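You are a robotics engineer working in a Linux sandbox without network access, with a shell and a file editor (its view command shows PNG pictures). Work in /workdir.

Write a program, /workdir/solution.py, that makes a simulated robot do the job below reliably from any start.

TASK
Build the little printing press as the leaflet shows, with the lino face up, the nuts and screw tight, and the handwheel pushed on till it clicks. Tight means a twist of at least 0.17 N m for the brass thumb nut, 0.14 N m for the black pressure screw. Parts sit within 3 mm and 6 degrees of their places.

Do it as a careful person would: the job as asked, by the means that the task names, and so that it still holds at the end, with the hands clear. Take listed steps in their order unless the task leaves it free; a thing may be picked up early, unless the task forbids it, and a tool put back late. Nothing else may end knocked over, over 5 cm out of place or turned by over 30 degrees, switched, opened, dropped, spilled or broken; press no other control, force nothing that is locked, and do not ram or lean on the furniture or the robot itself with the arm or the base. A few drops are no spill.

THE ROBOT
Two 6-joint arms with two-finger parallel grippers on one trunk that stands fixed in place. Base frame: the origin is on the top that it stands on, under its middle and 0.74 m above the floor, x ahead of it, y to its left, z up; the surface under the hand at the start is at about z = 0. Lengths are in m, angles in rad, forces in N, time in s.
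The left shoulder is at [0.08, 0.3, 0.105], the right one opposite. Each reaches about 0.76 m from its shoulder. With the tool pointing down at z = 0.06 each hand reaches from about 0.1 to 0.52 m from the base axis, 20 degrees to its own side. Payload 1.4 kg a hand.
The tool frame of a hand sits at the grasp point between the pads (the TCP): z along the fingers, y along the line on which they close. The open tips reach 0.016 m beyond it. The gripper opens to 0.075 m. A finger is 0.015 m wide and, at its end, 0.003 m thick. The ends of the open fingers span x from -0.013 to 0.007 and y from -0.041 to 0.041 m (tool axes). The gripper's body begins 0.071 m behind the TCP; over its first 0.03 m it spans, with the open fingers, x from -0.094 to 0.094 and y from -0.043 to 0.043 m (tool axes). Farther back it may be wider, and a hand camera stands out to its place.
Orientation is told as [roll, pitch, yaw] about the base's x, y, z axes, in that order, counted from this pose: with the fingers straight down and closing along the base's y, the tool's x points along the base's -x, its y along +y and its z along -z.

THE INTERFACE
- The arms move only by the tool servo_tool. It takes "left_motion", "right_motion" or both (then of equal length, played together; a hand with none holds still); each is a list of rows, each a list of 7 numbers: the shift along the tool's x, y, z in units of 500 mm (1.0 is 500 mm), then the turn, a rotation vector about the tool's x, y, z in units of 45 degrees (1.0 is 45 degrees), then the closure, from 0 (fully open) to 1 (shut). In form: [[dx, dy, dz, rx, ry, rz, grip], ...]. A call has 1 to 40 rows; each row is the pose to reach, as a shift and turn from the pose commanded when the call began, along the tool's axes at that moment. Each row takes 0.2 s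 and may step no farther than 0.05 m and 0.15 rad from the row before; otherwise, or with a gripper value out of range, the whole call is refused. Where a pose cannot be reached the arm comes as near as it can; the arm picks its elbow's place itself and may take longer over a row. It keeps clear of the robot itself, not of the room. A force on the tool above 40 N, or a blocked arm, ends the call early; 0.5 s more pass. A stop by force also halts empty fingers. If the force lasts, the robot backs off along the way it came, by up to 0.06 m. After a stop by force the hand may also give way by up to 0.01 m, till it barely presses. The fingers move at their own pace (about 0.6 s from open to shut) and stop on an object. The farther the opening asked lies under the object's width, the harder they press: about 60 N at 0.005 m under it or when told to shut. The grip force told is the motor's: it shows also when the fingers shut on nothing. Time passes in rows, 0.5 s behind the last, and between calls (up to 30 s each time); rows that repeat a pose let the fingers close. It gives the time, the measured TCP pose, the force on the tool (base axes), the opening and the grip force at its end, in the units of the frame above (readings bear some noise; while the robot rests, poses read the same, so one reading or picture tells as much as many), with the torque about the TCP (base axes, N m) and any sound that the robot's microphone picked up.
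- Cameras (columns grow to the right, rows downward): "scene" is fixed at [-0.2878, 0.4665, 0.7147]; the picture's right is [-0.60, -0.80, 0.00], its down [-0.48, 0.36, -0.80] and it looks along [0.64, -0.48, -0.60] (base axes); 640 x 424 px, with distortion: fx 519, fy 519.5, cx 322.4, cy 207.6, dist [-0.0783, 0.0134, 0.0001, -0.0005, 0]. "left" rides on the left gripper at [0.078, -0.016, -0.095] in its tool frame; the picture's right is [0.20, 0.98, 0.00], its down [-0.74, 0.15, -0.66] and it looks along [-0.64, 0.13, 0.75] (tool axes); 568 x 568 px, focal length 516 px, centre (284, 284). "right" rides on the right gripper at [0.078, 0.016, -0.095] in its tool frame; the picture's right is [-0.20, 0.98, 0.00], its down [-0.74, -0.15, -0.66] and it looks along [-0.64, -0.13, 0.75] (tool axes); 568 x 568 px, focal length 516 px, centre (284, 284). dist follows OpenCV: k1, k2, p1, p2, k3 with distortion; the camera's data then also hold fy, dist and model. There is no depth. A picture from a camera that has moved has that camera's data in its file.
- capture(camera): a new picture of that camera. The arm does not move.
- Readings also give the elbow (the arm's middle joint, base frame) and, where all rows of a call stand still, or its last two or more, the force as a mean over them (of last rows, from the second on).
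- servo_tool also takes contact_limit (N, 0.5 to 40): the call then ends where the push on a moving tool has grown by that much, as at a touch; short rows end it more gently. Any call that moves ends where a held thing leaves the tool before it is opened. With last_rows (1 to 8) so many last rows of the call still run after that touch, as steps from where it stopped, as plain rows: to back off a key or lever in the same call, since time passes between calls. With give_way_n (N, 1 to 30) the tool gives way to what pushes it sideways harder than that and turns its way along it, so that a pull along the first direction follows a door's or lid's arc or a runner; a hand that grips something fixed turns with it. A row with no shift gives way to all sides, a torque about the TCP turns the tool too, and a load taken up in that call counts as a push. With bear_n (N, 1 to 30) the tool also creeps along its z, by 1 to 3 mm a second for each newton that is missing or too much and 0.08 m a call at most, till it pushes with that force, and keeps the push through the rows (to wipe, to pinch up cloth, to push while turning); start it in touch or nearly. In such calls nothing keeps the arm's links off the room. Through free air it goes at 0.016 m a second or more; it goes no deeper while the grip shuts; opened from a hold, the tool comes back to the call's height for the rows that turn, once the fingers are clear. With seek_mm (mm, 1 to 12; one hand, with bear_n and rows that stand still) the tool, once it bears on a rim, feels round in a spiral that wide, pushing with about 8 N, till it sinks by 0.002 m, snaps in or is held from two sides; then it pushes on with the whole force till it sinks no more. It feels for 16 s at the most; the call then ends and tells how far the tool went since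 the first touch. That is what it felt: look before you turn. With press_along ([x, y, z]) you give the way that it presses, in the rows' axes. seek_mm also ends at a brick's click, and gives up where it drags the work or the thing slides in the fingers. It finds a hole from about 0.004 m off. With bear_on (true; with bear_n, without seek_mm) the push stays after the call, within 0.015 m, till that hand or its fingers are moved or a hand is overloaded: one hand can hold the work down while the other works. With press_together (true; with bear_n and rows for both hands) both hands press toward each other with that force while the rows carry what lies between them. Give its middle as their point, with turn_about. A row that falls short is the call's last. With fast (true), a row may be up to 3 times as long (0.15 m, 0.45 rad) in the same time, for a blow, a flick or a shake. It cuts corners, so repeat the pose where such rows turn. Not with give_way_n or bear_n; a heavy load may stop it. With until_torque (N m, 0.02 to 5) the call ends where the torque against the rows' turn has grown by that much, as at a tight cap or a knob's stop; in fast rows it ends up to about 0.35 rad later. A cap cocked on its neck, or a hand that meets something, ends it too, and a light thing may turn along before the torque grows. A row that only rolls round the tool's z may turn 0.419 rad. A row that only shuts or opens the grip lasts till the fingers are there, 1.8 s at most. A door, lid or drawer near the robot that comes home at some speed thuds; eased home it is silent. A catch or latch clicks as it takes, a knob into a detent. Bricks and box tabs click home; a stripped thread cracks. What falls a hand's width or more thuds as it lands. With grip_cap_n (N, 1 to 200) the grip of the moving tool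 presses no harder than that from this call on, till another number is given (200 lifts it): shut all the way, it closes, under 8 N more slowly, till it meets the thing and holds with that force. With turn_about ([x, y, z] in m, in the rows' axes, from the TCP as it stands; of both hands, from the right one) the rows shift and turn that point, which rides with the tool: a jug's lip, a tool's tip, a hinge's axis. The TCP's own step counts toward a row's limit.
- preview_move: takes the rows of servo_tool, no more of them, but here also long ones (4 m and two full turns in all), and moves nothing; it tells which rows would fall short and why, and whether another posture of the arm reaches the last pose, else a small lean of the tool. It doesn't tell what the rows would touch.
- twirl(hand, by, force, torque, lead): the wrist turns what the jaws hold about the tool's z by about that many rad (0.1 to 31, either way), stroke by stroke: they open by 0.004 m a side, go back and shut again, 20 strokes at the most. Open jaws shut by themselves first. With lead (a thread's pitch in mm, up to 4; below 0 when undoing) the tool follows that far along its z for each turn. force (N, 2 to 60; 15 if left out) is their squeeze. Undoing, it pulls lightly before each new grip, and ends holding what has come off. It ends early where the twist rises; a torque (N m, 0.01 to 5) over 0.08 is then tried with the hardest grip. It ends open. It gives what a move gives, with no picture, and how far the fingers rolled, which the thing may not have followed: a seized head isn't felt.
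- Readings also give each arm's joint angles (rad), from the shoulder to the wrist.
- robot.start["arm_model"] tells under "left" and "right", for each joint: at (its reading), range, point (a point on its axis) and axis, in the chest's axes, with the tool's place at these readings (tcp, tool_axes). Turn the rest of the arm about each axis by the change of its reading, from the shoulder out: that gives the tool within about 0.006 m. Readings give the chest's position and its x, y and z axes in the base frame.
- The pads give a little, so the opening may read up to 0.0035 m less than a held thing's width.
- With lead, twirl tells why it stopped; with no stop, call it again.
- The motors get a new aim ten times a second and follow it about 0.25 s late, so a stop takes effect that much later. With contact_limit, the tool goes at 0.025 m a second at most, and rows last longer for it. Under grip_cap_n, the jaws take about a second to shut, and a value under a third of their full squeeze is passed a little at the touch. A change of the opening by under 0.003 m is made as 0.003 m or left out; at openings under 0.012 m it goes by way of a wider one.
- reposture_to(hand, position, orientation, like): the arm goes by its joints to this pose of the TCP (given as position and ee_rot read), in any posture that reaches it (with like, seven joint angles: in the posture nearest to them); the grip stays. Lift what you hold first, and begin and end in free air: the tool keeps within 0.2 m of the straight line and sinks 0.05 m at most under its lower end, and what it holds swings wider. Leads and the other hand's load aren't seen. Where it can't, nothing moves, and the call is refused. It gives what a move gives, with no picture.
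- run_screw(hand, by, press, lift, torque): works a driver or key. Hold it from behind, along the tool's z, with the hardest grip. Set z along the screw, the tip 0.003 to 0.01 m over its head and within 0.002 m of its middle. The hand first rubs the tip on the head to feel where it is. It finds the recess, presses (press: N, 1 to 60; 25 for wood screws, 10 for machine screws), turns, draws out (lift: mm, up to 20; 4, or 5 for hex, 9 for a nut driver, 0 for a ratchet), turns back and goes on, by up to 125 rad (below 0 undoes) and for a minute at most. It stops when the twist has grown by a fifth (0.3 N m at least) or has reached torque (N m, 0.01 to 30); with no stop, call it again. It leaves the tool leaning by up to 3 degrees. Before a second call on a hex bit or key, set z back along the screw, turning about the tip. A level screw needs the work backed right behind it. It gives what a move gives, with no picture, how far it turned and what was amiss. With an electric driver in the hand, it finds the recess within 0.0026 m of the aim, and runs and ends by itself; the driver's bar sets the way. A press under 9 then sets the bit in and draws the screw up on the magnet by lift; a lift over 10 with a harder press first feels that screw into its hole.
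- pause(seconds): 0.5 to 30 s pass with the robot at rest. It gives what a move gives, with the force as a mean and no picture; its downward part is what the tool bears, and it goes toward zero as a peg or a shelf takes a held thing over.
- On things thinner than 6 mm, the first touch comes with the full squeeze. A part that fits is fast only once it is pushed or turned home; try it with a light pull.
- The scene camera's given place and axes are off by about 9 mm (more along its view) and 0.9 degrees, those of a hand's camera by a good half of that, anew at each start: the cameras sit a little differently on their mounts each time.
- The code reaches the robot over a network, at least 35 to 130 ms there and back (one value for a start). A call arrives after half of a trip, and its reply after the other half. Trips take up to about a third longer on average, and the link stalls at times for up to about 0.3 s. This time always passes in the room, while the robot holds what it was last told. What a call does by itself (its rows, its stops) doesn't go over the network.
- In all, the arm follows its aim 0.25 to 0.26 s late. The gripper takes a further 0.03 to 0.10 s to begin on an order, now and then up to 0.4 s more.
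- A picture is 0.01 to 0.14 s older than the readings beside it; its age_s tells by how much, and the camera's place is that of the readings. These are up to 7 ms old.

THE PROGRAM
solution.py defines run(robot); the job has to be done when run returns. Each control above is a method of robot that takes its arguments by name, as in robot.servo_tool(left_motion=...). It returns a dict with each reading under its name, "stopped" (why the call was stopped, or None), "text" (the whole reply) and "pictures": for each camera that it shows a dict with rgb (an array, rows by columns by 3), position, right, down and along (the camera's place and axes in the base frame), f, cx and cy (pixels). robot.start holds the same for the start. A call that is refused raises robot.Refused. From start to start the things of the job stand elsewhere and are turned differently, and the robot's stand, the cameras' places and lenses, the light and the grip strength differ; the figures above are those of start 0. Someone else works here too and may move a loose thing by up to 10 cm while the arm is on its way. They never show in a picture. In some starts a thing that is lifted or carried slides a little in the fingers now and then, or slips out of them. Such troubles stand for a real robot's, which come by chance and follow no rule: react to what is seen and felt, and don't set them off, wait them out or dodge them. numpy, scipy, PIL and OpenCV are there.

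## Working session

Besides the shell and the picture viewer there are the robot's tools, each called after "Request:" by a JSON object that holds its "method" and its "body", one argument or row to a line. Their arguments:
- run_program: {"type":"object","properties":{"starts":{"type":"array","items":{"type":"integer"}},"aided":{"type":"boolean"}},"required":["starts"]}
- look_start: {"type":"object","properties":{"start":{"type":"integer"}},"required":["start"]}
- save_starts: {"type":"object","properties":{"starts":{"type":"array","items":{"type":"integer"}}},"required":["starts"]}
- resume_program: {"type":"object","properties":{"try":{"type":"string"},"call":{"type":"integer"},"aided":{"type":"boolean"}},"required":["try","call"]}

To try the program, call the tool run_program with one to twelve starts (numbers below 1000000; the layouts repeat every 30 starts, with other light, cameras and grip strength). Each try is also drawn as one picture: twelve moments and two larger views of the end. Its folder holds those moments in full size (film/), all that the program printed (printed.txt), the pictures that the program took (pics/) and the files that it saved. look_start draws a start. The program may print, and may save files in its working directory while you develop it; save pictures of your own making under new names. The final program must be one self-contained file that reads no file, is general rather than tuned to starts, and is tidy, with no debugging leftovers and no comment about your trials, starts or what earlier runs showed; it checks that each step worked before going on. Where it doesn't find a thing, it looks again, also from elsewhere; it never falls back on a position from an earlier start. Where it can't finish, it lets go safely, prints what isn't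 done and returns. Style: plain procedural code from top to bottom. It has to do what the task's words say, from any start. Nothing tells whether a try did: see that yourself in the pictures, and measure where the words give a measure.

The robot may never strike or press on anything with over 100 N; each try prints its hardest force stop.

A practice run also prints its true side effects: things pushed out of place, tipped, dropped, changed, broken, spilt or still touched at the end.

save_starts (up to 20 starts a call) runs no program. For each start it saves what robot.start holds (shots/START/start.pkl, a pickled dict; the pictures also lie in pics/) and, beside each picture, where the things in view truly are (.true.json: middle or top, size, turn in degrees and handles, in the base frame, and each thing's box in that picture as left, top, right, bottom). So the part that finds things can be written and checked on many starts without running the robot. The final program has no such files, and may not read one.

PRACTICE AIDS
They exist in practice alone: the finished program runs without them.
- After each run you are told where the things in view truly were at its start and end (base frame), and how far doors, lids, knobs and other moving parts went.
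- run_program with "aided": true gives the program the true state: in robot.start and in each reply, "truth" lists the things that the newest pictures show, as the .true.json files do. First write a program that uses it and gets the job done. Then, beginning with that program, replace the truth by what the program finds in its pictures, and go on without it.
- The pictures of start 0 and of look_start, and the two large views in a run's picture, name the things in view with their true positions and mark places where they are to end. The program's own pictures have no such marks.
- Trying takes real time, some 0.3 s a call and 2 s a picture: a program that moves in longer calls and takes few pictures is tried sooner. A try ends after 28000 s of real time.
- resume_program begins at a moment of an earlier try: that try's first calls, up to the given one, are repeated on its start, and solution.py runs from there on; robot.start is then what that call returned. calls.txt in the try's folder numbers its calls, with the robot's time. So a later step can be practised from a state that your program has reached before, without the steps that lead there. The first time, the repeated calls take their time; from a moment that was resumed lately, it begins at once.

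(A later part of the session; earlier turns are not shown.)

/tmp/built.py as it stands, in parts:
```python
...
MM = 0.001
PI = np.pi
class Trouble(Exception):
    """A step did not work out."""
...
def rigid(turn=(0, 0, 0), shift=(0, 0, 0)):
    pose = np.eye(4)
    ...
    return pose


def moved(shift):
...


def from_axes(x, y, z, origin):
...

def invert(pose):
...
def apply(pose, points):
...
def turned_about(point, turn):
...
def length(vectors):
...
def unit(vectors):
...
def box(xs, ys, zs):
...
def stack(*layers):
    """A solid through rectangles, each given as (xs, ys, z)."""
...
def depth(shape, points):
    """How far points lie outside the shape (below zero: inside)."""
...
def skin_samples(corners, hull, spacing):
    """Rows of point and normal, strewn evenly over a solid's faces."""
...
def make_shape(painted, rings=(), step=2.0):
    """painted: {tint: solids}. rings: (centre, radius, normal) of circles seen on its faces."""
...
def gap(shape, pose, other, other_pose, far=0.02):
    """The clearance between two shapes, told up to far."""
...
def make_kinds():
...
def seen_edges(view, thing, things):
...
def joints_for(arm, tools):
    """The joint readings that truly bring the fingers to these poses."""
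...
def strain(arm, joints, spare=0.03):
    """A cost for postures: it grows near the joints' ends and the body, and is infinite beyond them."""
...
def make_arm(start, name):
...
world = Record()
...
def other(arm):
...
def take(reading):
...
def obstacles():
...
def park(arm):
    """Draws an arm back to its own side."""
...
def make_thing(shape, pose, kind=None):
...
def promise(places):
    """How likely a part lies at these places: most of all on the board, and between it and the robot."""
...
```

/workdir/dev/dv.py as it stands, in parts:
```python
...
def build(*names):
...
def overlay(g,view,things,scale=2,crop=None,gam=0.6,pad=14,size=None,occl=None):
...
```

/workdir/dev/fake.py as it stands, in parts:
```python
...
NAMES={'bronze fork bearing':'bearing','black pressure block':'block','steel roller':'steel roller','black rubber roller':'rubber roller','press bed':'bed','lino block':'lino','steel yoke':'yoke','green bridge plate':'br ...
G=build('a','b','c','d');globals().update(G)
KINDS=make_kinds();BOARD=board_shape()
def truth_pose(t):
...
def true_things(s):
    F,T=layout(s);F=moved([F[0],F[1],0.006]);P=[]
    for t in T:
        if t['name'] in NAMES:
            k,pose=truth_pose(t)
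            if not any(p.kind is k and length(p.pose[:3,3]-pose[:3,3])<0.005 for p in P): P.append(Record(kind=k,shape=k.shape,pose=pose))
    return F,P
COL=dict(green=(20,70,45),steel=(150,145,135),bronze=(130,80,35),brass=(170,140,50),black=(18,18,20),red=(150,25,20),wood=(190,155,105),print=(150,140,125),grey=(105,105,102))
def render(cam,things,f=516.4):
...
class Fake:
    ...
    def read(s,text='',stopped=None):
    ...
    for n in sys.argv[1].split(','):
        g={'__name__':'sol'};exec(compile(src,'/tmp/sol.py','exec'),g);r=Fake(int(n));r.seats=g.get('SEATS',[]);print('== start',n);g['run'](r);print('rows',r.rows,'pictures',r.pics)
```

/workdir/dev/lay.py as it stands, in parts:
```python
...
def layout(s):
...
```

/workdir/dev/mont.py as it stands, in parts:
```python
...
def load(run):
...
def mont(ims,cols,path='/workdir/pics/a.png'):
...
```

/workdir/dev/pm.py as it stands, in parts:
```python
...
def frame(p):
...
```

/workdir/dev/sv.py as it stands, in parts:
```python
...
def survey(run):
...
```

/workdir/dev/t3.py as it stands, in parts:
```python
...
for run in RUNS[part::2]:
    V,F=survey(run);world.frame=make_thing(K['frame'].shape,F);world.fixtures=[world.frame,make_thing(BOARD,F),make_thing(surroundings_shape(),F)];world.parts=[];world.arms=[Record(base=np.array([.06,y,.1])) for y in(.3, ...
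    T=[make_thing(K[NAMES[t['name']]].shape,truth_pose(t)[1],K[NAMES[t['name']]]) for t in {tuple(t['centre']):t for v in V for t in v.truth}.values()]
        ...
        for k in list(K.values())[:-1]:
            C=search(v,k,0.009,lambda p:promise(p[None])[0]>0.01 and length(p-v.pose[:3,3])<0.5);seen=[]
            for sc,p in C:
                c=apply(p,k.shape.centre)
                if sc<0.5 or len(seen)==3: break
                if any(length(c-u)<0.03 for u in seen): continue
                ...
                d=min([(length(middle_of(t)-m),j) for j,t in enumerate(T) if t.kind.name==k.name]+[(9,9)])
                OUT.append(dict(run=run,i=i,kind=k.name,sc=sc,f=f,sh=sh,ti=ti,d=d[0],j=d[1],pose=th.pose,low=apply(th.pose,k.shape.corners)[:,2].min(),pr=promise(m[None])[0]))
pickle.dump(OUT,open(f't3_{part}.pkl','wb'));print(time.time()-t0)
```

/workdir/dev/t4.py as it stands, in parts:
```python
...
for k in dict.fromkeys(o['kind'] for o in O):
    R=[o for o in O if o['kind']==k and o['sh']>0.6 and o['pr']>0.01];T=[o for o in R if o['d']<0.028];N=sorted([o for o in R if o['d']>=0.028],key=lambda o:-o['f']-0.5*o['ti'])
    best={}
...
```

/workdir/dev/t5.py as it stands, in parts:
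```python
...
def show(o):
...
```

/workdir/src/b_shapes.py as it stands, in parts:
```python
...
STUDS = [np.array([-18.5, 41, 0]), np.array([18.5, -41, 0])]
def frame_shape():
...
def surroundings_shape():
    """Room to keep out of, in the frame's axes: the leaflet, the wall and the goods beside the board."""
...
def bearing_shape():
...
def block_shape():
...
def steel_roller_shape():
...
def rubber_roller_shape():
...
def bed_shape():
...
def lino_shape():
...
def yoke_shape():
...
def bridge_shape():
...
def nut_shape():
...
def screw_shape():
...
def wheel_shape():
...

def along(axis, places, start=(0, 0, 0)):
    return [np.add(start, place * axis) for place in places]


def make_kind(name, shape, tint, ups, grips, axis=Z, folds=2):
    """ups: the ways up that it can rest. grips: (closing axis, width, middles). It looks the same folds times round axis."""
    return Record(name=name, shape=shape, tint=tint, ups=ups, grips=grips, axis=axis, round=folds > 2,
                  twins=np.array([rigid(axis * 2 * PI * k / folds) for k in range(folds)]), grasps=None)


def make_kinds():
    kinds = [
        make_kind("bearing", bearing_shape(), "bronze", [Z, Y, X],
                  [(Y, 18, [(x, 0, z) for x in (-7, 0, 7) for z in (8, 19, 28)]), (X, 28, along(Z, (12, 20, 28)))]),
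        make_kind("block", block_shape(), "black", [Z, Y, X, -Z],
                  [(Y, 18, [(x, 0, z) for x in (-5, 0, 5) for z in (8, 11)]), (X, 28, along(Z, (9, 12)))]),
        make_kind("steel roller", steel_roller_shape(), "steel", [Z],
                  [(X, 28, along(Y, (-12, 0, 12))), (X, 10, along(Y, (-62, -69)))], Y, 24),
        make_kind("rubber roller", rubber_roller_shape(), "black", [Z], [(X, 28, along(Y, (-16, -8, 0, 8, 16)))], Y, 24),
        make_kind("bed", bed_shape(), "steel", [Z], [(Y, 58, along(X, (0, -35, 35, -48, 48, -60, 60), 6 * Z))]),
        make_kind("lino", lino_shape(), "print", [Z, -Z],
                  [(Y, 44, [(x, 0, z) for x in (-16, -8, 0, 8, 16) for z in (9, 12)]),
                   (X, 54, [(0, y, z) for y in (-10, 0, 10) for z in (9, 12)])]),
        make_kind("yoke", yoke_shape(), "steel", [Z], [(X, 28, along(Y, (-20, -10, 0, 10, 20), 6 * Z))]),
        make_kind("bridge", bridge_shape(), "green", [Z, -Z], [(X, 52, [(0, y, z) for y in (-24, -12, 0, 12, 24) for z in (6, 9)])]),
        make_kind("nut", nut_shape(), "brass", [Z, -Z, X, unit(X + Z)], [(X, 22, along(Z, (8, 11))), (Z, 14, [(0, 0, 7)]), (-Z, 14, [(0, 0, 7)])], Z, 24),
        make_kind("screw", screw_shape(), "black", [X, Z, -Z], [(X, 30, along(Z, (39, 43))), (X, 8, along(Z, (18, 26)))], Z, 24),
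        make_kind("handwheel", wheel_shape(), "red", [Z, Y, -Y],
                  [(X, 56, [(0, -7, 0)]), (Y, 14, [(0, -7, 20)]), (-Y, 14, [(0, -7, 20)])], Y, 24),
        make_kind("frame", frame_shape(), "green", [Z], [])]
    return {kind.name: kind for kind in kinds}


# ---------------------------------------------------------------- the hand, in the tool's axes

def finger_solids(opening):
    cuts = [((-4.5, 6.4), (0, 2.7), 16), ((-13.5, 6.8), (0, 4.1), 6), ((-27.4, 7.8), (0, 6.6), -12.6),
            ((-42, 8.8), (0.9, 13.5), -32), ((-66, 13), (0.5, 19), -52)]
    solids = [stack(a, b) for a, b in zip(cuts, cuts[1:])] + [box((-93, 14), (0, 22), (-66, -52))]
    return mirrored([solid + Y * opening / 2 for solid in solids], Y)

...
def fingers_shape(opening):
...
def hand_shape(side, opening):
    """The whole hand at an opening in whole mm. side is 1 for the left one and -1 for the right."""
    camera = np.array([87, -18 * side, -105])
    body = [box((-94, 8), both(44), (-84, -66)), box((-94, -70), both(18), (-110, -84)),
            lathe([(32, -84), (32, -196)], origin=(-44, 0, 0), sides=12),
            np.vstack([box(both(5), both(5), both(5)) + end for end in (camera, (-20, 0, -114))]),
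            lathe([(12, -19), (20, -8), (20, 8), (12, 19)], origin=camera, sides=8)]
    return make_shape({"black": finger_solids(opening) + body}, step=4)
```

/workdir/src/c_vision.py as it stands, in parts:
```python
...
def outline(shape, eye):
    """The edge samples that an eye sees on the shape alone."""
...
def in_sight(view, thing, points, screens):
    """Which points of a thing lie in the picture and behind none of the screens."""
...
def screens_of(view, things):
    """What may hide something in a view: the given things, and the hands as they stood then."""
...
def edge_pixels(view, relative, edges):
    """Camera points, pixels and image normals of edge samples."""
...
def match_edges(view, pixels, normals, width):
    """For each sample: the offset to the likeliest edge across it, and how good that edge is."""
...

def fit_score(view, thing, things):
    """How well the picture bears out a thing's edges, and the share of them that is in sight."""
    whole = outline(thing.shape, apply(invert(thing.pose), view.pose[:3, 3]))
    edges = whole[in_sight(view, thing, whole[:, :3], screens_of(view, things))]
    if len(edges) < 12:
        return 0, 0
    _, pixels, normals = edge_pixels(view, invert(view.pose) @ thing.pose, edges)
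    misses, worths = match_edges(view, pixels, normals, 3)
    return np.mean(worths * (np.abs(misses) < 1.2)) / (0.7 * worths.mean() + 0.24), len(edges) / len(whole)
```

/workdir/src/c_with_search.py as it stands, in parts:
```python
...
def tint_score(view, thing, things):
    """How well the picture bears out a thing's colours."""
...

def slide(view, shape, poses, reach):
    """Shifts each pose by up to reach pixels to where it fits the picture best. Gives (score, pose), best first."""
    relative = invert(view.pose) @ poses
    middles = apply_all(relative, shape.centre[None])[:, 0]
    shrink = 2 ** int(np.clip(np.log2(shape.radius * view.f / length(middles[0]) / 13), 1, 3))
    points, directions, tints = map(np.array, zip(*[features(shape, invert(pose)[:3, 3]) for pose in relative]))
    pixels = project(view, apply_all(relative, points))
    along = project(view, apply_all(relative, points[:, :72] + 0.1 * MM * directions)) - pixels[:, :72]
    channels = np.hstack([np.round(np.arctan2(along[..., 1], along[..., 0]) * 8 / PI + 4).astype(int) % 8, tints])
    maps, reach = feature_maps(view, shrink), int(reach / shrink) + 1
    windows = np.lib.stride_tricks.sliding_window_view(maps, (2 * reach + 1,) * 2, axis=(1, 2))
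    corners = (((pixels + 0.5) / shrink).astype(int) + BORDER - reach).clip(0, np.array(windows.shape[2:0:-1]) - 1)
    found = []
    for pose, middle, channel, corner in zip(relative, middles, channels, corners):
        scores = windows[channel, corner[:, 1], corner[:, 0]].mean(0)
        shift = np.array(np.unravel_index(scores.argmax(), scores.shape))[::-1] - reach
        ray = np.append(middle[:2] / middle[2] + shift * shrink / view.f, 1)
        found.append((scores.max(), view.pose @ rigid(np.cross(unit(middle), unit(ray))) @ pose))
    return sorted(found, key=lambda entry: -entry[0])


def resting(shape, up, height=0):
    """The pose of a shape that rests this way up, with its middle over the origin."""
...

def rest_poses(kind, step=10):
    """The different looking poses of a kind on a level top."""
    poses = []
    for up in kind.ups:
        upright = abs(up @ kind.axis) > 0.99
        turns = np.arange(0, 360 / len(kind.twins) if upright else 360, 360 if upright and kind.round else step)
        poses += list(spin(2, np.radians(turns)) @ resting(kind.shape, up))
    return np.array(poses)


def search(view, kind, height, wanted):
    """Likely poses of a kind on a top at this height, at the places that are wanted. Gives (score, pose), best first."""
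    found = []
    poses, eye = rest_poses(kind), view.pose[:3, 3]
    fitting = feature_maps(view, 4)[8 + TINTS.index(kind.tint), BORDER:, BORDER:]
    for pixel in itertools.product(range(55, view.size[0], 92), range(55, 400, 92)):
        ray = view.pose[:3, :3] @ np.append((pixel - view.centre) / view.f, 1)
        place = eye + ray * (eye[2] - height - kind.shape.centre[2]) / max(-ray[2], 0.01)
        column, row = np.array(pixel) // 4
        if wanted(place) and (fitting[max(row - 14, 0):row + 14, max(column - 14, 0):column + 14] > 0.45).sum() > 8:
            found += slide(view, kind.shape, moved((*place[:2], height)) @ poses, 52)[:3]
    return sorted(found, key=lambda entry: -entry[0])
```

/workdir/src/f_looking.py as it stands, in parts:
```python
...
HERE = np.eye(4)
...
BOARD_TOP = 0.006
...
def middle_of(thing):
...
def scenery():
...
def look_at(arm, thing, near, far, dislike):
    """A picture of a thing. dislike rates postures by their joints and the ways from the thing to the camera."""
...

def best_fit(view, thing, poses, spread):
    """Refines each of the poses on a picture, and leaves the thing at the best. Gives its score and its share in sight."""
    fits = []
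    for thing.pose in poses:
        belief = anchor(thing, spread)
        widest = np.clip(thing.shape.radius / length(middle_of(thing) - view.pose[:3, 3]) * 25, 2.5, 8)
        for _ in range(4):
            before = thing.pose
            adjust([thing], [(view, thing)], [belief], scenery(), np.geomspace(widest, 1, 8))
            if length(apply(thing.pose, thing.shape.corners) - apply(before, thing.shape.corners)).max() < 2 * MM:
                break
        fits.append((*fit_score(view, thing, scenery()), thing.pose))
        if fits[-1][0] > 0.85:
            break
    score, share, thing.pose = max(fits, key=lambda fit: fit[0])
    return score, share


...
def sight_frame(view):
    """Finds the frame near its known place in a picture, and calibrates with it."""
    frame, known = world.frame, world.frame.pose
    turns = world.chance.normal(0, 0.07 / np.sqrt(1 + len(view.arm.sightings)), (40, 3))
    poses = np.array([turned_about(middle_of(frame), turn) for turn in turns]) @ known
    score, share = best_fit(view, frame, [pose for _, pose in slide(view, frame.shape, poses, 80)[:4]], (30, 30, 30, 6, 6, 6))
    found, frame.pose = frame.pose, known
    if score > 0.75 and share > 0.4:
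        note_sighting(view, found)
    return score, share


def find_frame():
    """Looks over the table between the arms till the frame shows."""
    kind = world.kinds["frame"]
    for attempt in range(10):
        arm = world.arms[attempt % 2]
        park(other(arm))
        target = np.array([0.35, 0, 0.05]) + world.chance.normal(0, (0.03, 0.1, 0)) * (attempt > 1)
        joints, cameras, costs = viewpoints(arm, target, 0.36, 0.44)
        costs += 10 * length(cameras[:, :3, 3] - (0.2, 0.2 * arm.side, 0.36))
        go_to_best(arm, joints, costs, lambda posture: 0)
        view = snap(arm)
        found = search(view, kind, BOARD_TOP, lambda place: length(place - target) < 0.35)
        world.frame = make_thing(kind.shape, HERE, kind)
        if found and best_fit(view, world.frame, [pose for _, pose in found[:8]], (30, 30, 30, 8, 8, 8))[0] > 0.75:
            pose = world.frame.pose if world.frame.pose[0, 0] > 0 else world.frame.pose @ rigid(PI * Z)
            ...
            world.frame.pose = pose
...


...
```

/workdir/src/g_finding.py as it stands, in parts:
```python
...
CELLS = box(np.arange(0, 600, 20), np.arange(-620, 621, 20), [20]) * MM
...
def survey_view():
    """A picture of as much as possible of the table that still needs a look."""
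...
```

View /workdir/pics/a.png

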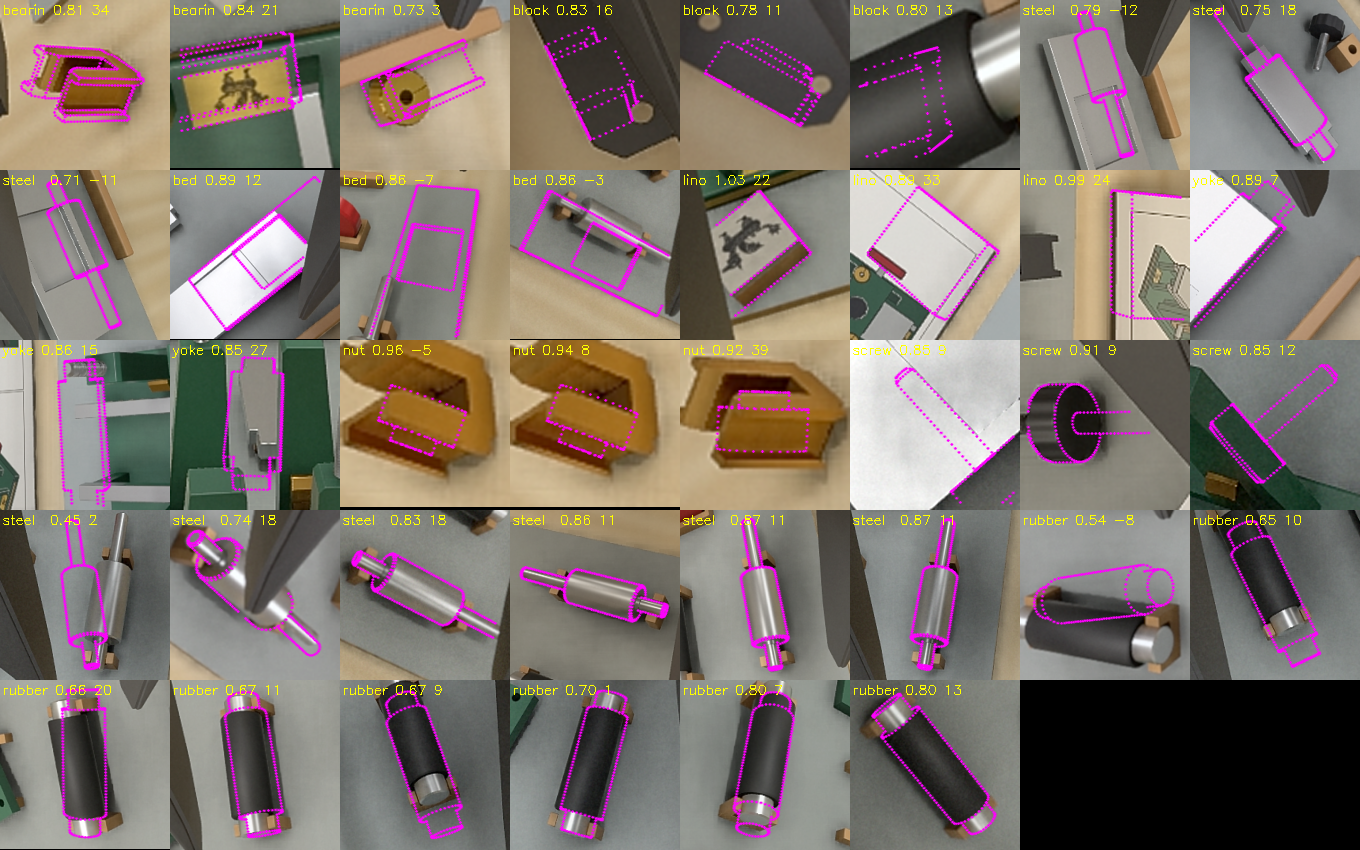

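```bash
cd /workdir/dev; python - <<'E'
from sv import *
S={}
for s in range(30):
    for t in layout(s)[1]:
        if t['name'] in NAMES: S.setdefault(t['name'],set()).add(tuple(t['size']))
for k,v in S.items(): print(k,v)
K=make_kinds();O=pickle.load(open('t3_0.pkl','rb'))+pickle.load(open('t3_1.pkl','rb'));ims=[]
for o in sorted([o for o in O if o['kind']=='rubber roller' and o['sh']>0.8 and o['d']<0.028],key=lambda o:o['f'])[2:6]:
    print(o['run'],o['i']);ims.append(overlay(G,survey(o['run'])[0][o['i']],[make_thing(K[o['kind']].shape,o['pose'])],size=340,gam=0.5))
mont(ims,4)
E
```

```text
bronze fork bearing {(0.018, 0.028, 0.036)}
black pressure block {(0.018, 0.028, 0.016)}
steel roller {(0.028, 0.028, 0.128)}
press bed {(0.058, 0.15, 0.01)}
lino block {(0.044, 0.054, 0.013)}
black rubber roller {(0.028, 0.028, 0.094)}
steel yoke {(0.094, 0.028, 0.01)}
green bridge plate {(0.106, 0.052, 0.014)}
brass thumb nut {(0.022, 0.022, 0.014)}
black pressure screw {(0.03, 0.03, 0.048)}
red handwheel {(0.056, 0.056, 0.014)}
018_start21 0
018_start21 20
016_start3 19
016_start3 12
```

View /workdir/pics/a.png

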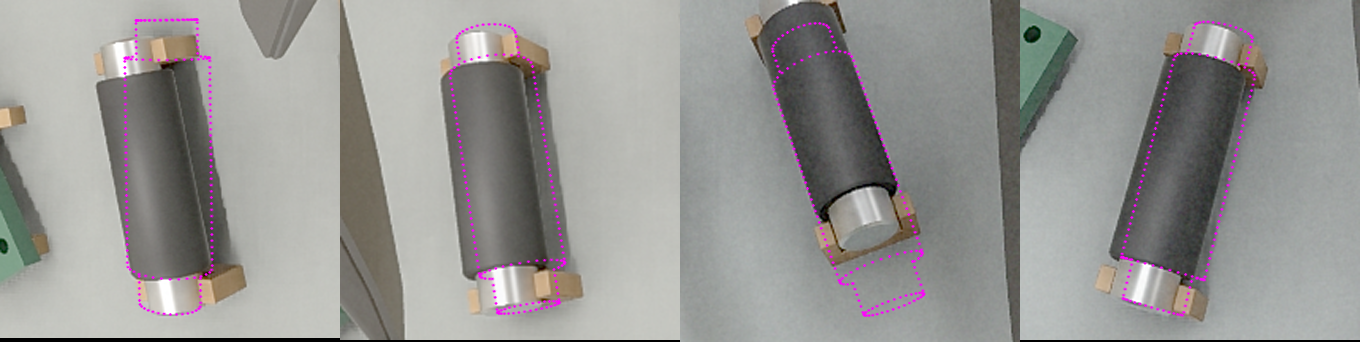

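```bash
cd /workdir; python - <<'E'
s=open('src/c_vision.py').read()
a=s.index("def fit_score")
s=s[:a]+'''def fit_score(view, thing, things):
    """How well the picture bears out a thing's edges, most of all its silhouette, and the share of them in sight."""
    eye = apply(invert(thing.pose), view.pose[:3, 3])
    whole = outline(thing.shape, eye)
    edges = whole[in_sight(view, thing, whole[:, :3], screens_of(view, things))]
    if len(edges) < 12:
        return 0, 0
    _, pixels, normals = edge_pixels(view, invert(view.pose) @ thing.pose, edges)
    misses, worths = match_edges(view, pixels, normals, 3)
    hits = worths * (np.abs(misses) < 1.2)
    rim = np.prod([np.sum((eye - edges[:, :3]) * edges[:, k:k + 3], axis=1) for k in (6, 9)], axis=0) < 0
    present = np.average(np.minimum(hits / 0.5, 1), weights=0.3 + rim)
    return 0.4 * hits.sum() / (worths.sum() + 0.1) + 0.6 * present, len(edges) / len(whole)
'''
open('src/c_vision.py','w').write(s)
s=open('src/c_with_search.py').read()
s=s.replace("def slide(view, shape, poses, reach):","def slide(view, shape, poses, reach, coarsest=3):").replace("length(middles[0]) / 13), 1, 3))","length(middles[0]) / 13), 1, coarsest))")
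open('src/c_with_search.py','w').write(s)
s=open('src/f_looking.py').read()
s=s.replace('''def best_fit(view, thing, poses, spread):
    """Refines each of the poses on a picture, and leaves the thing at the best. Gives its score and its share in sight."""
    fits = []
    for thing.pose in poses:
''','''def shaken(shape, poses, count, spread):
    """Each pose, and count more that stray from it by about spread."""
    strays = world.chance.normal(size=(count, 6)) * spread * np.repeat([MM, PI / 180], 3)
    return np.array([moved(stray[:3]) @ turned_about(apply(pose, shape.centre), stray[3:]) @ pose
                     for pose in poses for stray in np.vstack([np.zeros(6), strays])])


def best_fit(view, thing, poses, spread):
    """Leaves a thing at the pose near these that fits a picture best. Gives its score and its share in sight."""
    fits = []
    for _, thing.pose in slide(view, thing.shape, shaken(thing.shape, poses, 12, np.minimum(spread, 5) * 0.7), 22, 1)[:3]:
''')
s=s.replace("* 25, 2.5, 8)","* 15, 2.5, 6)").replace("if fits[-1][0] > 0.85:","if fits[-1][0] > 0.88:")
s=s.replace('''    turns = world.chance.normal(0, 0.07 / np.sqrt(1 + len(view.arm.sightings)), (40, 3))
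    poses = np.array([turned_about(middle_of(frame), turn) for turn in turns]) @ known
''','''    poses = shaken(frame.shape, [known], 40, np.repeat([10, 4], 3) / np.sqrt(1 + len(view.arm.sightings)))
''')
open('src/f_looking.py','w').write(s)
s=open('dev/t3.py').read()
s=s.replace("K=make_kinds();","K=make_kinds();world.chance=np.random.default_rng(0);").replace("sc<0.5 or","sc<0.58 or").replace("            C=search","            C=search")
s=s.replace("pr=promise(m[None])[0]","pr=promise(m[None])[0]*(gap(th.shape,th.pose,world.frame.shape,F)>-0.003)")
open('dev/t3.py','w').write(s)
s=open('dev/t4.py').read()
s=s.replace("o['pr']>0.01]","o['pr']>0.01 and -0.015<o['low']<0.028]")
open('dev/t4.py','w').write(s)
E
cd dev; export OMP_NUM_THREADS=1 OPENBLAS_NUM_THREADS=1; python t3.py 0 & python t3.py 1; wait; python t4.py; sed -i 's/^world.fixtures=/world.chance=rng;world.fixtures=/' c4.py; python c4.py | cut -c1-65 | awk 'NR%3==0'
```

```text
125.69625043869019
134.3887300491333
bearing       39 12 found 12 worst 0.87/0.86/0.79 0.87/0.93/0.77 | p10 0.79 0.77 0.64 | false 0.78/0.71/0.63 0.69/0.78/0.74 0.66/0.59/0.60 0.61/0.66/0.63
block         37 122 found 12 worst 0.88/0.99/0.72 0.90/0.98/0.90 | p10 0.82 0.79 0.73 | false 0.86/0.89/0.75 0.77/1.00/0.81 0.75/1.00/0.75 0.77/0.94/0.68
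steel roller  16 218 found 5 worst 0.70/0.90/0.70 0.84/0.91/0.81 | p10 0.47 0.73 0.62 | false 0.74/1.00/0.69 0.68/1.00/0.61 0.68/1.00/0.65 0.67/1.00/0.70
rubber roller 16 31 found 6 worst 0.89/0.99/0.81 0.90/1.00/0.81 | p10 0.76 0.96 0.62 | false 0.70/0.83/0.59 0.77/0.41/0.65 0.65/0.63/0.62 0.66/0.58/0.67
bed           21 158 found 6 worst 0.97/1.00/0.85 0.97/0.98/0.86 | p10 0.80 0.98 0.69 | false 0.85/0.89/0.76 0.74/0.98/0.71 0.73/0.99/0.66 0.71/1.00/0.78
lino          20 69 found 6 worst 0.77/0.84/0.71 0.97/0.98/0.88 | p10 0.81 0.90 0.73 | false 0.97/0.93/0.77 0.92/0.60/0.66 0.88/0.67/0.68 0.91/0.58/0.65
yoke          24 193 found 6 worst 0.91/1.00/0.73 0.93/1.00/0.79 | p10 0.88 1.00 0.72 | false 0.80/1.00/0.76 0.79/0.99/0.74 0.75/1.00/0.74 0.74/0.98/0.85
nut           28 54 found 12 worst 0.77/0.95/0.85 0.85/0.97/0.80 | p10 0.77 0.78 0.71 | false 0.84/0.97/0.71 0.82/0.97/0.82 0.82/0.90/0.73 0.75/1.00/0.73
screw         19 125 found 6 worst 0.86/0.87/0.78 0.87/0.94/0.86 | p10 0.74 0.62 0.68 | false 0.72/1.00/0.61 0.73/0.93/0.73 0.68/1.00/0.66 0.70/0.96/0.66
bridge        21 8 found 6 worst 0.96/0.99/0.80 0.98/0.95/0.80 | p10 0.82 0.88 0.69 | false 0.83/0.73/0.68 0.68/0.85/0.75 0.74/0.68/0.60 0.67/0.71/0.60
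handwheel     11 2 found 6 worst 0.85/0.92/0.86 0.86/0.92/0.80 | p10 0.78 0.90 0.66 | false 0.70/0.00/0.65 0.69/0.00/0.64
12 l grain 0.16 0.74:0.80/0.81>0.80 0.73:0.80/0.81>0.80 0.73:0.80
28 l grain 0.08 0.72:0.94/0.95>0.94 0.70:0.94/0.94>0.94 0.70:0.94
28 l grain 0.11 0.83:0.89/0.89>0.90 0.83:0.90/0.89>0.90 0.82:0.89
21 r grain 0.10 0.65:0.93/0.90>0.93 0.65:0.93/0.90>0.93 0.65:0.93
21 l grain 0.17 0.81:0.92/0.91>0.92 0.81:0.92/0.92>0.92 0.81:0.92
20 l grain 0.13 0.77:0.92/0.93>0.92 0.77:0.92/0.93>0.92 0.77:0.92
```

```bash
cd /workdir; python - <<'E'
s=open('src/f_looking.py').read()
s=s.replace("score > 0.75 and","score > 0.73 and").replace("[0] > 0.75:","[0] > 0.73:")
s=s.replace('''        fits.append((*fit_score(view, thing, scenery()), thing.pose))
        if fits[-1][0] > 0.88:
            break
    score, share, thing.pose = max(fits, key=lambda fit: fit[0])
    return score, share
''','''        score, share = fit_score(view, thing, scenery())
        fits.append((score + 0.3 * tint_score(view, thing, scenery()), score, share, thing.pose))
        if fits[-1][0] > 1.17:
            break
    _, score, share, thing.pose = max(fits, key=lambda fit: fit[0])
    return score, share
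''')
open('src/f_looking.py','w').write(s)
s=open('src/b_shapes.py').read()
a=s.index("def along(");b=s.index("# ---------------------------------------------------------------- the hand")
s=s[:a]+'''def along(axis, places, start=(0, 0, 0)):
    return [np.add(start, place * axis) for place in places]


def make_kind(name, shape, tint, ups, grips, axis=Z, folds=2):
    """ups: the ways up that it can rest. grips: (closing axis, width, middles). It looks the same folds times round axis."""
    grasps = []
    for closing, width, middles in grips:
        for middle, turn, reach, sign in itertools.product(middles, np.radians(range(0, 360, 10)), (9, 2), (1, -1)[:1 + (folds == 2)]):
            ahead = rigid(closing * turn)[:3, :3] @ np.roll(closing, 1)
            pose = from_axes(np.cross(sign * closing, ahead), sign * closing, ahead, np.multiply(middle, MM)) @ moved((MM, 0, -reach * MM))
            cost = 20 * length(np.multiply(middle, MM) - shape.centre) + 0.04 * reach + 0.6 * (width < 12)
            grasps.append((pose, width, min(75, np.ptp(shape.corners @ closing) / MM + 18), cost))
    poses, widths, openings, costs = map(np.array, zip(*grasps)) if grasps else [()] * 4
    return Record(name=name, shape=shape, tint=tint, ups=ups, axis=axis, round=folds > 2,
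                  twins=np.array([rigid(axis * 2 * PI * k / folds) for k in range(folds)]),
                  grasps=Record(poses=poses, widths=widths, openings=openings, costs=costs))


def make_kinds():
    kinds = [
        make_kind("bed", bed_shape(), "steel", [Z], [(Y, 58, along(X, (0, 25, 40, 46, 52, 60), 7 * Z))]),
        make_kind("bridge", bridge_shape(), "green", [Z, -Z], [(X, 52, [(0, y, z) for y in (0, 12, 24) for z in (6, 9)])]),
        make_kind("steel roller", steel_roller_shape(), "steel", [Z],
                  [(X, 28, along(Y, (-18, -9, 0, 9, 18))), (X, 10, along(Y, (-62, -69)))], Y, 24),
        make_kind("rubber roller", rubber_roller_shape(), "black", [Z], [(X, 28, along(Y, (-16, -8, 0, 8, 16)))], Y, 24),
        make_kind("yoke", yoke_shape(), "steel", [Z], [(X, 28, along(Y, (0, 10, 20), 6 * Z))]),
        make_kind("handwheel", wheel_shape(), "red", [Z, Y, -Y],
                  [(X, 56, [(0, -7, 0)]), (Y, 14, [(0, -7, 20)]), (-Y, 14, [(0, -7, 20)])], Y, 24),
        make_kind("lino", lino_shape(), "print", [Z, -Z],
                  [(Y, 44, [(x, 0, z) for x in (0, 8, 16, 21) for z in (9, 12)]), (X, 54, [(0, y, z) for y in (0, 10) for z in (9, 12)])]),
        make_kind("screw", screw_shape(), "black", [X, Z, -Z], [(X, 30, along(Z, (40, 44))), (X, 8, along(Z, (18, 26)))], Z, 24),
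        make_kind("bearing", bearing_shape(), "bronze", [Z, Y, X],
                  [(Y, 18, [(x, 0, z) for x in (0, 7) for z in (8, 19, 29)]), (X, 28, along(Z, (12, 20, 28)))]),
        make_kind("block", block_shape(), "black", [Z, Y, X, -Z],
                  [(Y, 18, [(x, 0, z) for x in (0, 6) for z in (9, 12)]), (X, 28, along(Z, (9, 12)))]),
        make_kind("nut", nut_shape(), "brass", [Z, -Z, X, unit(X + Z)],
                  [(X, 22, along(Z, (8, 11))), (Z, 14, [(0, 0, 7)]), (-Z, 14, [(0, 0, 7)])], Z, 24)]
    return {kind.name: kind for kind in kinds}


def make_step(name, place, gates, drop, way=Z):
    """Where a part sits in the frame. It is lined up at gates mm out along way, and may fall the last drop mm."""
    return Record(name=name, seat=moved(np.multiply(place, MM)), gates=np.multiply(gates, MM), drop=drop * MM, way=way,
                  threaded=name in ("nut", "screw"))


STEPS = [make_step("bearing", (0, 41, 21.6), (128, 103), 50), make_step("bearing", (0, -41, 21.6), (128, 103), 50),
         make_step("steel roller", (0, 0, 35.8), (128,), 45), make_step("bed", (0, 0, 49.7), (100, 16), 8),
         make_step("lino", (0, 0, 54), (96, 8), 12), make_step("rubber roller", (0, 0, 80.8), (80, 52), 25),
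         make_step("block", (0, 41, 90.8), (59, 34), 20), make_step("block", (0, -41, 90.8), (59, 34), 20),
         make_step("yoke", (0, 0, 106.6), (43, 18), 12), make_step("bridge", (0, 0, 121.9), (27,), 5),
         make_step("nut", STUDS[0] + 131.8 * Z, (17,), 0), make_step("nut", STUDS[1] + 131.8 * Z, (17,), 0),
         make_step("screw", (0, 0, 116.5), (22,), 0), make_step("handwheel", (0, -66, 35.8), (15,), 0, -Y)]


'''+s[b:]
s=s.replace("    return make_shape({\"black\": finger_solids(opening) + body}, step=4)\n",'''    return make_shape({"black": finger_solids(opening) + body}, step=4)


@functools.cache
def hand_points(side, width, opening):
    """Points all over a hand whose fingers move between two openings."""
    shapes = [hand_shape(side, opening)] + [fingers_shape(size) for size in (width, (width + opening) // 2)]
    skins = [skin_samples(solid, ConvexHull(solid), 3.5 * MM)[:, :3] for solid in shapes[0].solids]
    points = np.vstack([shapes[0].hull_points] + skins + [shape.hull_points[shape.hull_points[:, 2] > -0.01] for shape in shapes[1:]])
    return points[(depth(shapes[0], points) > -MM) | (points[:, 2] > -0.01)].astype(np.float32)
''')
open('src/b_shapes.py','w').write(s)
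s=open('src/f_looking.py').read()
s=s.replace('''    kind = world.kinds["frame"]
''','''    kind = make_kind("frame", frame_shape(), "green", [Z], [])
''')
open('src/f_looking.py','w').write(s)
s=open('dev/fake.py').read()
s=s.replace("KINDS=make_kinds();","KINDS=make_kinds();KINDS['frame']=make_kind('frame',frame_shape(),'green',[Z],[]);")
s=s.replace("    return F,P\n","""    for n,at in dict(block=(.12,.07,0),lino=(-.2,.15,-.006),screw=(.1,.25,0),bearing=(-.2,.08,-.006),bridge=(.085,-.1,0),nut=(.05,-.34,0)).items():
        k=KINDS[n]
        if sum(p.kind is k for p in P)<1+(n in('block','bearing','nut')): P.append(Record(kind=k,shape=k.shape,pose=F@moved(at)@resting(k.shape,k.ups[0])))
    k=KINDS['rubber roller']
    if not any(p.kind is k for p in P): P.append(Record(kind=k,shape=k.shape,pose=F@moved((-.03,-.195,.02))))
    return F,P
""").replace("r.seats=g.get('SEATS',[])","r.seats=[(t.name,t.seat) for t in g['STEPS']]")
open('dev/fake.py','w').write(s)
E
cat >> src/g_finding.py <<'E'


def credit(view, part, score, share):
    """How much a sighting of a loose part is worth: nothing where it cannot be one."""
    lowest = apply(part.pose, part.shape.corners)[:, 2].min()
    tint = tint_score(view, part, scenery())
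    if score < 0.68 or share < 0.55 or tint < 0.5 or not -0.015 < lowest < 0.03:
        return 0
    if any(gap(thing.shape, thing.pose, part.shape, part.pose) < -0.005 for thing in world.fixtures[::2]):
        return 0
    return score + 0.3 * tint + 0.15 * share + 0.06 * np.log2(part.shape.radius / 0.02)


def note_part(part):
    """Lists a newly seen part, unless something better is known in its place."""
    rivals = [rival for rival in world.parts if rival.state != "held" and (
        length(middle_of(rival) - middle_of(part)) < 0.02 or gap(rival.shape, rival.pose, part.shape, part.pose) < -0.002)]
    if all(rival.state == "loose" and rival.credit < part.credit for rival in rivals):
        world.parts = [known for known in world.parts if not any(known is rival for rival in rivals)] + [part]


def spot_parts(view, kinds):
    """Searches a picture for parts of these kinds."""
    eye = view.pose[:3, 3]
    for kind in kinds:
        found = search(view, kind, BOARD_TOP + 0.003, lambda place: length(place - eye) < 0.5 and abs(place[1]) < 0.65)
        found, tried = [(apply(pose, kind.shape.centre), pose) for score, pose in found if score > 0.58], []
        for place, _ in found:
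            if len(tried) < 4 and all(length(place - earlier) > 0.03 for earlier in tried):
                tried.append(place)
                part = make_thing(kind.shape, HERE, kind)
                known, world.parts = world.parts, [rival for rival in world.parts if rival.state != "loose"]
                fit = best_fit(view, part, [pose for near, pose in found if length(near - place) < 0.02][:3], (20, 20, 5, 8, 8, 20))
                part.credit, world.parts = credit(view, part, *fit), known
                if part.credit:
                    note_part(part)


def loose_parts(kind):
    return sorted((part for part in world.parts if part.kind is kind and part.state == "loose"), key=lambda part: -part.credit)


def survey():
    """Looks over the table till it is covered, so that no part is in the way unseen."""
    for _ in range(24):
        if world.unseen.sum() < 0.1 * promise(CELLS).sum():
            return
        spot_parts(survey_view(), world.kinds.values())


def forget(part):
    """Takes a part off the list, and asks for a new look round the place where it was."""
    world.parts = [known for known in world.parts if known is not part]
    near = np.exp(-(length(CELLS[:, :2] - middle_of(part)[:2]) / 0.12) ** 4)
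    world.unseen = np.maximum(world.unseen, 3 * near * (promise(CELLS) > 0))


def examine(view, part):
    """Fits a loose part anew on a close picture, whichever way up it lies. Tells whether it is there."""
    kind, guess = part.kind, part.pose
    height = apply(guess, kind.shape.corners)[:, 2].min()
    fits = []
    for up in kind.ups:
        poses = moved((*apply(guess, kind.shape.centre)[:2], height)) @ rest_poses(kind, [up])
        fits.append([pose for _, pose in slide(view, kind.shape, poses, 60)[:3]])
    for k, poses in enumerate(fits + [[guess]]):
        worth = credit(view, part, *best_fit(view, part, poses, (20, 20, 5, 10, 10, 20)))
        fits[k:k + 1] = [(worth + 0.1 * np.log(1 + len(seen_edges(view, part, []))) * (worth > 0), worth, part.pose)]
    _, part.credit, pose = max(fits, key=lambda fit: fit[0])
    part.pose = pose if part.credit else guess
    return part.credit > 0


def inspect(part):
    """Takes a close look at a loose part, and another from elsewhere if it does not show."""
    place, tried = middle_of(part), [np.zeros(3)]
    arms = sorted(world.arms, key=lambda arm: abs(length(place - arm.base) - 0.3))
    for arm in (arms[0], arms[0], arms[1]):
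        park(other(arm))
        try:
            view = look_at(arm, part, 0.16 + part.shape.radius, 0.22 + part.shape.radius,
                           lambda joints, ways: 8 * (ways[:, 2] - 0.8) ** 2 + 2 * (ways @ np.array(tried).T).max(1))
        except Trouble as trouble:
            print(trouble)
            continue
        tried.append(unit(view.pose[:3, 3] - place))
        if examine(view, part) and part.credit > 1.12:
            return True
        if len(tried) > 2:
            break
    return False


def find(kind):
    """A loose part of this kind, seen from close by."""
    for _ in range(40):
        candidates = loose_parts(kind)
        if not candidates:
            world.unseen = world.unseen + 0.01 * promise(CELLS)
            spot_parts(survey_view(), world.kinds.values())
        elif inspect(candidates[0]):
            return candidates[0]
        else:
            forget(candidates[0])
    raise Trouble("no %s was found" % kind.name)
E
python - <<'E'
s=open('/workdir/src/c_with_search.py').read()
s=s.replace('''def rest_poses(kind, step=10):
    """The different looking poses of a kind on a level top."""
    poses = []
    for up in kind.ups:''','''def rest_poses(kind, ups, step=10):
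    """The different looking poses of a kind on a level top."""
    poses = []
    for up in ups:''').replace("poses, eye = rest_poses(kind),","poses, eye = rest_poses(kind, kind.ups),")
open('/workdir/src/c_with_search.py','w').write(s)
E
cat > src/h_planning.py <<'E'

# ---------------------------------------------------------------- choosing grasps
# The hand comes and goes straight from above, so a map of heights tells where it has room.

MAP_CORNER, MAP_SIZE = np.array([-0.2, -0.9]), np.array([1000, 1800])
HOVER = 0.045
REGRASP_COST = 3


def height_map(things):
    """The top of the highest thing over each square millimetre."""
    heights = np.zeros(MAP_SIZE, np.float32)
    for thing in things:
        for solid, planes in zip(thing.shape.solids, np.split(thing.shape.planes, thing.shape.first[1:])):
            corners = (apply(thing.pose, solid)[:, :2] - MAP_CORNER) / MM
            low, high = (np.clip(end, 0, MAP_SIZE).astype(int) for end in (corners.min(0), corners.max(0) + 2))
            patch = np.s_[low[0]:high[0], low[1]:high[1]]
            normals = planes[:, :3] @ thing.pose[:3, :3].T
            rise = np.where(np.abs(normals[:, 2]) < 1e-6, 1e-6, normals[:, 2])
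            cells = np.moveaxis(np.mgrid[patch], 0, 2) * MM + MAP_CORNER
            levels = (normals @ thing.pose[:3, 3] - planes[:, 3] - cells @ normals[:, :2].T) / rise
            top = levels[..., rise > 0].min(2)
            heights[patch] = np.maximum(heights[patch], top * (top > levels[..., rise < 0].max(2)))
    return heights


def widened(heights, radius):
    return cv2.dilate(heights, cv2.getStructuringElement(cv2.MORPH_ELLIPSE, (2 * radius + 1,) * 2))


def headroom(heights, points):
    """How far the lowest of some points is above the map."""
    cells = ((points[..., :2] - MAP_CORNER) / MM + 0.5).astype(int).clip(0, MAP_SIZE - 1)
    return (points[..., 2] - heights[cells[..., 0], cells[..., 1]]).min(-1)


def maps_around(part, tight, roomy):
    """Maps of all but a part, widened by the room that the hand needs and by the room that it likes."""
    heights = height_map([thing for thing in obstacles() if thing is not part])
    sink = headroom(heights, apply(part.pose, part.shape.hull_points)) if part.state == "loose" else 0
    heights += np.clip(sink, -0.006, 0.005) * (sink < 0.005)
    return widened(heights, tight), widened(heights, roomy)


def reach_costs(arm, tools, shifts):
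    """The strain of the worst posture that the tools have at these shifts."""
    costs = np.zeros(tools.shape[:-2])
    for shift in shifts:
        open_ = np.isfinite(costs)
        costs[open_] = np.maximum(costs[open_], strain(arm, joints_for(arm, moved(shift) @ tools[open_]), 0.05))
    return costs


def grasp_costs(arm, kind, grasps, pose, maps, shifts, drop=0, releasing=False):
    """For each twin and grasp on a part at a pose: a cost, and how far above the pose the hand has to stop."""
    tools = (pose @ kind.twins)[:, None] @ grasps.poses
    costs, stops = np.where(tools[..., 2, 2] < 0.2, 0.4 * (1 + tools[..., 2, 2]), np.inf), np.zeros(tools.shape[:2])
    costs[np.isfinite(costs)] += reach_costs(arm, tools[np.isfinite(costs)], shifts)
    for t, g in zip(*np.nonzero(np.isfinite(costs))):
        opening = min(grasps.widths[g] + 7, 75) if releasing else grasps.openings[g]
        points = apply(tools[t, g].astype(np.float32), hand_points(arm.side, int(grasps.widths[g]), int(opening)))
        stops[t, g] = max(0, MM - headroom(maps[0], points))
        squeeze = np.clip(2 * MM - stops[t, g] - headroom(maps[1], points), 0, 0.008)
        costs[t, g] += np.inf if stops[t, g] > drop else 80 * stops[t, g] + 150 * squeeze
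    return costs, stops


def sound_grasps(kind):
    """The grasps of a kind that keep the hand's body off the part."""
    grasps = kind.grasps
    if not hasattr(grasps, "sound"):
        grasps.sound = np.array([gap(hand_shape(1, int(width) + 7), pose, kind.shape, HERE) > 1.5 * MM
                                 for pose, width in zip(grasps.poses, grasps.widths)])
    return Record(**{name: values[grasps.sound] for name, values in vars(grasps).items()})


def turning_costs(costs):
    """For twins in a ring: the cost of starting at each to screw a part down, and how many twins it gets on."""
    ahead = np.array([np.roll(costs, k, axis=0) for k in range(13)])
    runs = np.cumprod(ahead < np.minimum(costs + 1.5, 4), axis=0)
    count = runs.sum(0) - 1
    return np.where(count > 2, np.where(runs, ahead, 0).max(0) + 12 / count.clip(1), np.inf), count


def seat_costs(arm, kind, grasps, step, maps):
    """For each twin and grasp: the cost of setting a part in, and how far above its seat it is let go."""
    way = world.frame.pose[:3, :3] @ step.way
    costs, stops = grasp_costs(arm, kind, grasps, world.frame.pose @ step.seat, maps,
                               [way * (step.gates[0] + 0.012), 0 * way], step.drop, True)
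    return turning_costs(costs)[0] if step.threaded else costs, stops


def free_spots(part, count):
    """Places on the board with room round them, spread over what the arms reach."""
    things = [thing for thing in obstacles() if thing is not part]
    taken = height_map(things) > BOARD_TOP + 0.004
    room = cv2.distanceTransform((~taken).astype(np.uint8), cv2.DIST_L2, 3) * MM
    inset = part.shape.radius / MM
    spots = apply(world.fixtures[1].pose, box(np.arange(inset - 165, 100, 10), np.arange(-300, 301, 10), [0]) * MM)
    cells = ((spots[:, :2] - MAP_CORNER) / MM).astype(int)
    space = np.minimum(room[cells[:, 0], cells[:, 1]] - part.shape.radius, length(spots[:, :2] - middle_of(world.frame)[:2]) - 0.11)
    chosen = []
    for aim in np.linspace(-0.15, 0.2, count):
        worth = space.clip(None, 0.04) - 0.15 * length(spots[:, :2] - (0.25, aim)) - (space < 0.012)
        chosen.append(spots[worth.argmax()])
    return np.unique(chosen, axis=0)


def table_costs(arm, kind, grasps, poses):
    """For each pose on the open table and each grasp: a rough cost of the best twin."""
    costs = np.full((len(poses), len(kind.twins), len(grasps.poses)), np.inf)
    corners = np.array([hand_shape(arm.side, int(opening)).corners for opening in grasps.openings])
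    for k, pose in enumerate(poses):
        tools = (pose @ kind.twins)[:, None] @ grasps.poses
        lowest = np.einsum("tgd,gnd->tgn", tools[..., 2, :3], corners).min(2) + tools[..., 2, 3]
        fine = (tools[..., 2, 2] < -0.2) & (lowest > BOARD_TOP + 1.5 * MM)
        costs[k][fine] = reach_costs(arm, tools[fine], [HOVER * Z, 0 * Z]) + 0.8 * (1 + tools[fine][:, 2, 2])
    return costs.min(1)


def table_poses(part):
    """Steady poses in which a part can be put down."""
    kind = part.kind
    ups = [up for up in kind.ups if np.abs(up).max() == 1 and (not kind.round or abs(up @ kind.axis) > 0.9 or up is kind.ups[0])]
    return np.array([moved(spot) @ pose for spot in free_spots(part, 3) for pose in rest_poses(kind, ups, 30)])


def plan(part, step):
    """The arm and grasp to take a part with, and the poses to put it down in, best first, if it cannot go straight in."""
    kind, grasps = part.kind, sound_grasps(part.kind)
    near, far = maps_around(part, 2, 9), maps_around(Record(state="held"), 2, 4)
    picks = np.array([grasp_costs(arm, kind, grasps, part.pose, near, [HOVER * Z, 0 * Z])[0] for arm in world.arms])
    picks += grasps.costs + part.doubts
    onward = seats = np.array([seat_costs(arm, kind, grasps, step, far)[0].min(0) for arm in world.arms])
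    poses = None
    if not (picks.min(1) + seats).min() < (seats + grasps.costs).min() + REGRASP_COST + 1:
        poses = table_poses(part)
        table = np.stack([table_costs(arm, kind, grasps, poses) for arm in world.arms], axis=1)
        for _ in range(3):
            values = (table + grasps.costs + onward).min((1, 2)) + REGRASP_COST
            onward = np.minimum(seats, (table + values[:, None, None]).min(0))
    totals = picks + onward[:, None]
    if not np.isfinite(totals.min()):
        raise Trouble("there is no way to take the %s to its place" % kind.name)
    a, t, g = np.unravel_index(totals.argmin(), totals.shape)
    grasp = Record(pose=kind.twins[t] @ grasps.poses[g], width=grasps.widths[g], opening=grasps.openings[g], index=(a, t, g), cost=totals.min())
    if onward[a, g] == seats[a, g]:
        return world.arms[a], grasp, []
    costs = table[:, a, g] + values
    return world.arms[a], grasp, [poses[k] for k in np.argsort(costs)[:12] if np.isfinite(costs[k])]
E
cat > dev/p9.py <<'E'
from fake import *
G=build();globals().update(G);K=make_kinds();FR=make_kind('frame',frame_shape(),'green',[Z],[]);SUR=surroundings_shape()
for s in map(int,sys.argv[1].split(',')):
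    st=pickle.load(open(f'/workdir/shots/{s}/start.pkl','rb'));world.arms=[make_arm(st,h) for h in('left','right')];take(st);F,P=true_things(s);t0=time.time()
    world.frame=make_thing(FR.shape,F,FR);world.fixtures=[world.frame,make_thing(BOARD,F),make_thing(SUR,F)];world.parts=[make_thing(K[p.kind.name].shape,p.pose,K[p.kind.name]) for p in P];o=[]
    for step in STEPS:
        k=K[step.name];p=[p for p in world.parts if p.kind is k and p.state=='loose'][0];p.doubts=0;w=''
        for it in range(4):
            try: arm,g,downs=plan(p,step)
            except Trouble: w+='NONE';break
            w+=arm.name[0].upper()
            if downs: p.pose=downs[0];continue
            one=Record(poses=g.pose[None],widths=[g.width],openings=[g.opening]);c,d=seat_costs(arm,k,one,step,maps_around(Record(state='held'),2,4));t=c[:,0].argmin();T=step.seat@k.twins[t]@g.pose
            w+='%.0f/%.0f°/%.0f'%(g.cost,np.degrees(np.arccos(-T[2,2])),d[t,0]*1000)
            if len(sys.argv)>2: print(k.name,w,'tcp',T[:3,3]*1000,'z',T[:3,2].round(2),'x',T[:3,0].round(2),g.width)
            break
        p.state='fitted';p.pose=F@step.seat;o.append(k.name[:3]+':'+w)
    print(s,(F[:2,3]*100).round(),*o,'%.0fs'%(time.time()-t0),flush=True)
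E
cd dev; export OMP_NUM_THREADS=1 OPENBLAS_NUM_THREADS=1; python p9.py 2 v
```

```text
bearing R3/50°/11 tcp [-7.537 41.    55.619] z [ 0.77 -0.   -0.64] x [-0.64  0.   -0.77] 18
bearing R2/30°/4 tcp [ -5.366 -41.     57.894] z [ 0.5  -0.   -0.87] x [-0.87  0.   -0.5 ] 18
steel roller R2/25°/0 tcp [ -2.277 -71.138  44.299] z [ 0.24  0.34 -0.91] x [-0.09  0.94  0.33] 10
bed L3/30°/3 tcp [-57.366   0.     63.994] z [ 0.5  -0.   -0.87] x [-0.87  0.   -0.5 ] 58
rubber roller R1/18°/0 tcp [-2.249 -2.548 89.194] z [ 0.25  0.17 -0.95] x [ 0.04 -0.98 -0.17] 28
block L2/30°/1 tcp [-11.366  41.    110.094] z [ 0.5  -0.   -0.87] x [-0.87  0.   -0.5 ] 18
block R2/40°/2 tcp [-12.551 -41.    109.052] z [ 0.64 -0.   -0.77] x [-0.77  0.   -0.64] 18
yoke L1/30°/0 tcp [  0.      5.366 119.894] z [-0.   -0.5  -0.87] x [ 0.    0.87 -0.5 ] 28
bridge R1/30°/0 tcp [ -0.    -13.866 129.132] z [ 0.    0.5  -0.87] x [-0.   -0.87 -0.5 ] 52
nut R3/30°/0 tcp [ 18.5   -46.366 150.094] z [ 0.    0.5  -0.87] x [-0.   -0.87 -0.5 ] 22
handwheel R1/25°/0 tcp [  0.575 -72.744  37.946] z [-0.24  0.34 -0.91] x [0.09 0.94 0.33] 56
2 [38. -3.] bea:R3/50°/11 bea:R2/30°/4 ste:R2/25°/0 bed:L3/30°/3 lin:NONE rub:R1/18°/0 blo:L2/30°/1 blo:R2/40°/2 yok:L1/30°/0 bri:R1/30°/0 nut:NONE nut:R3/30°/0 scr:NONE han:R1/25°/0 20s
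```

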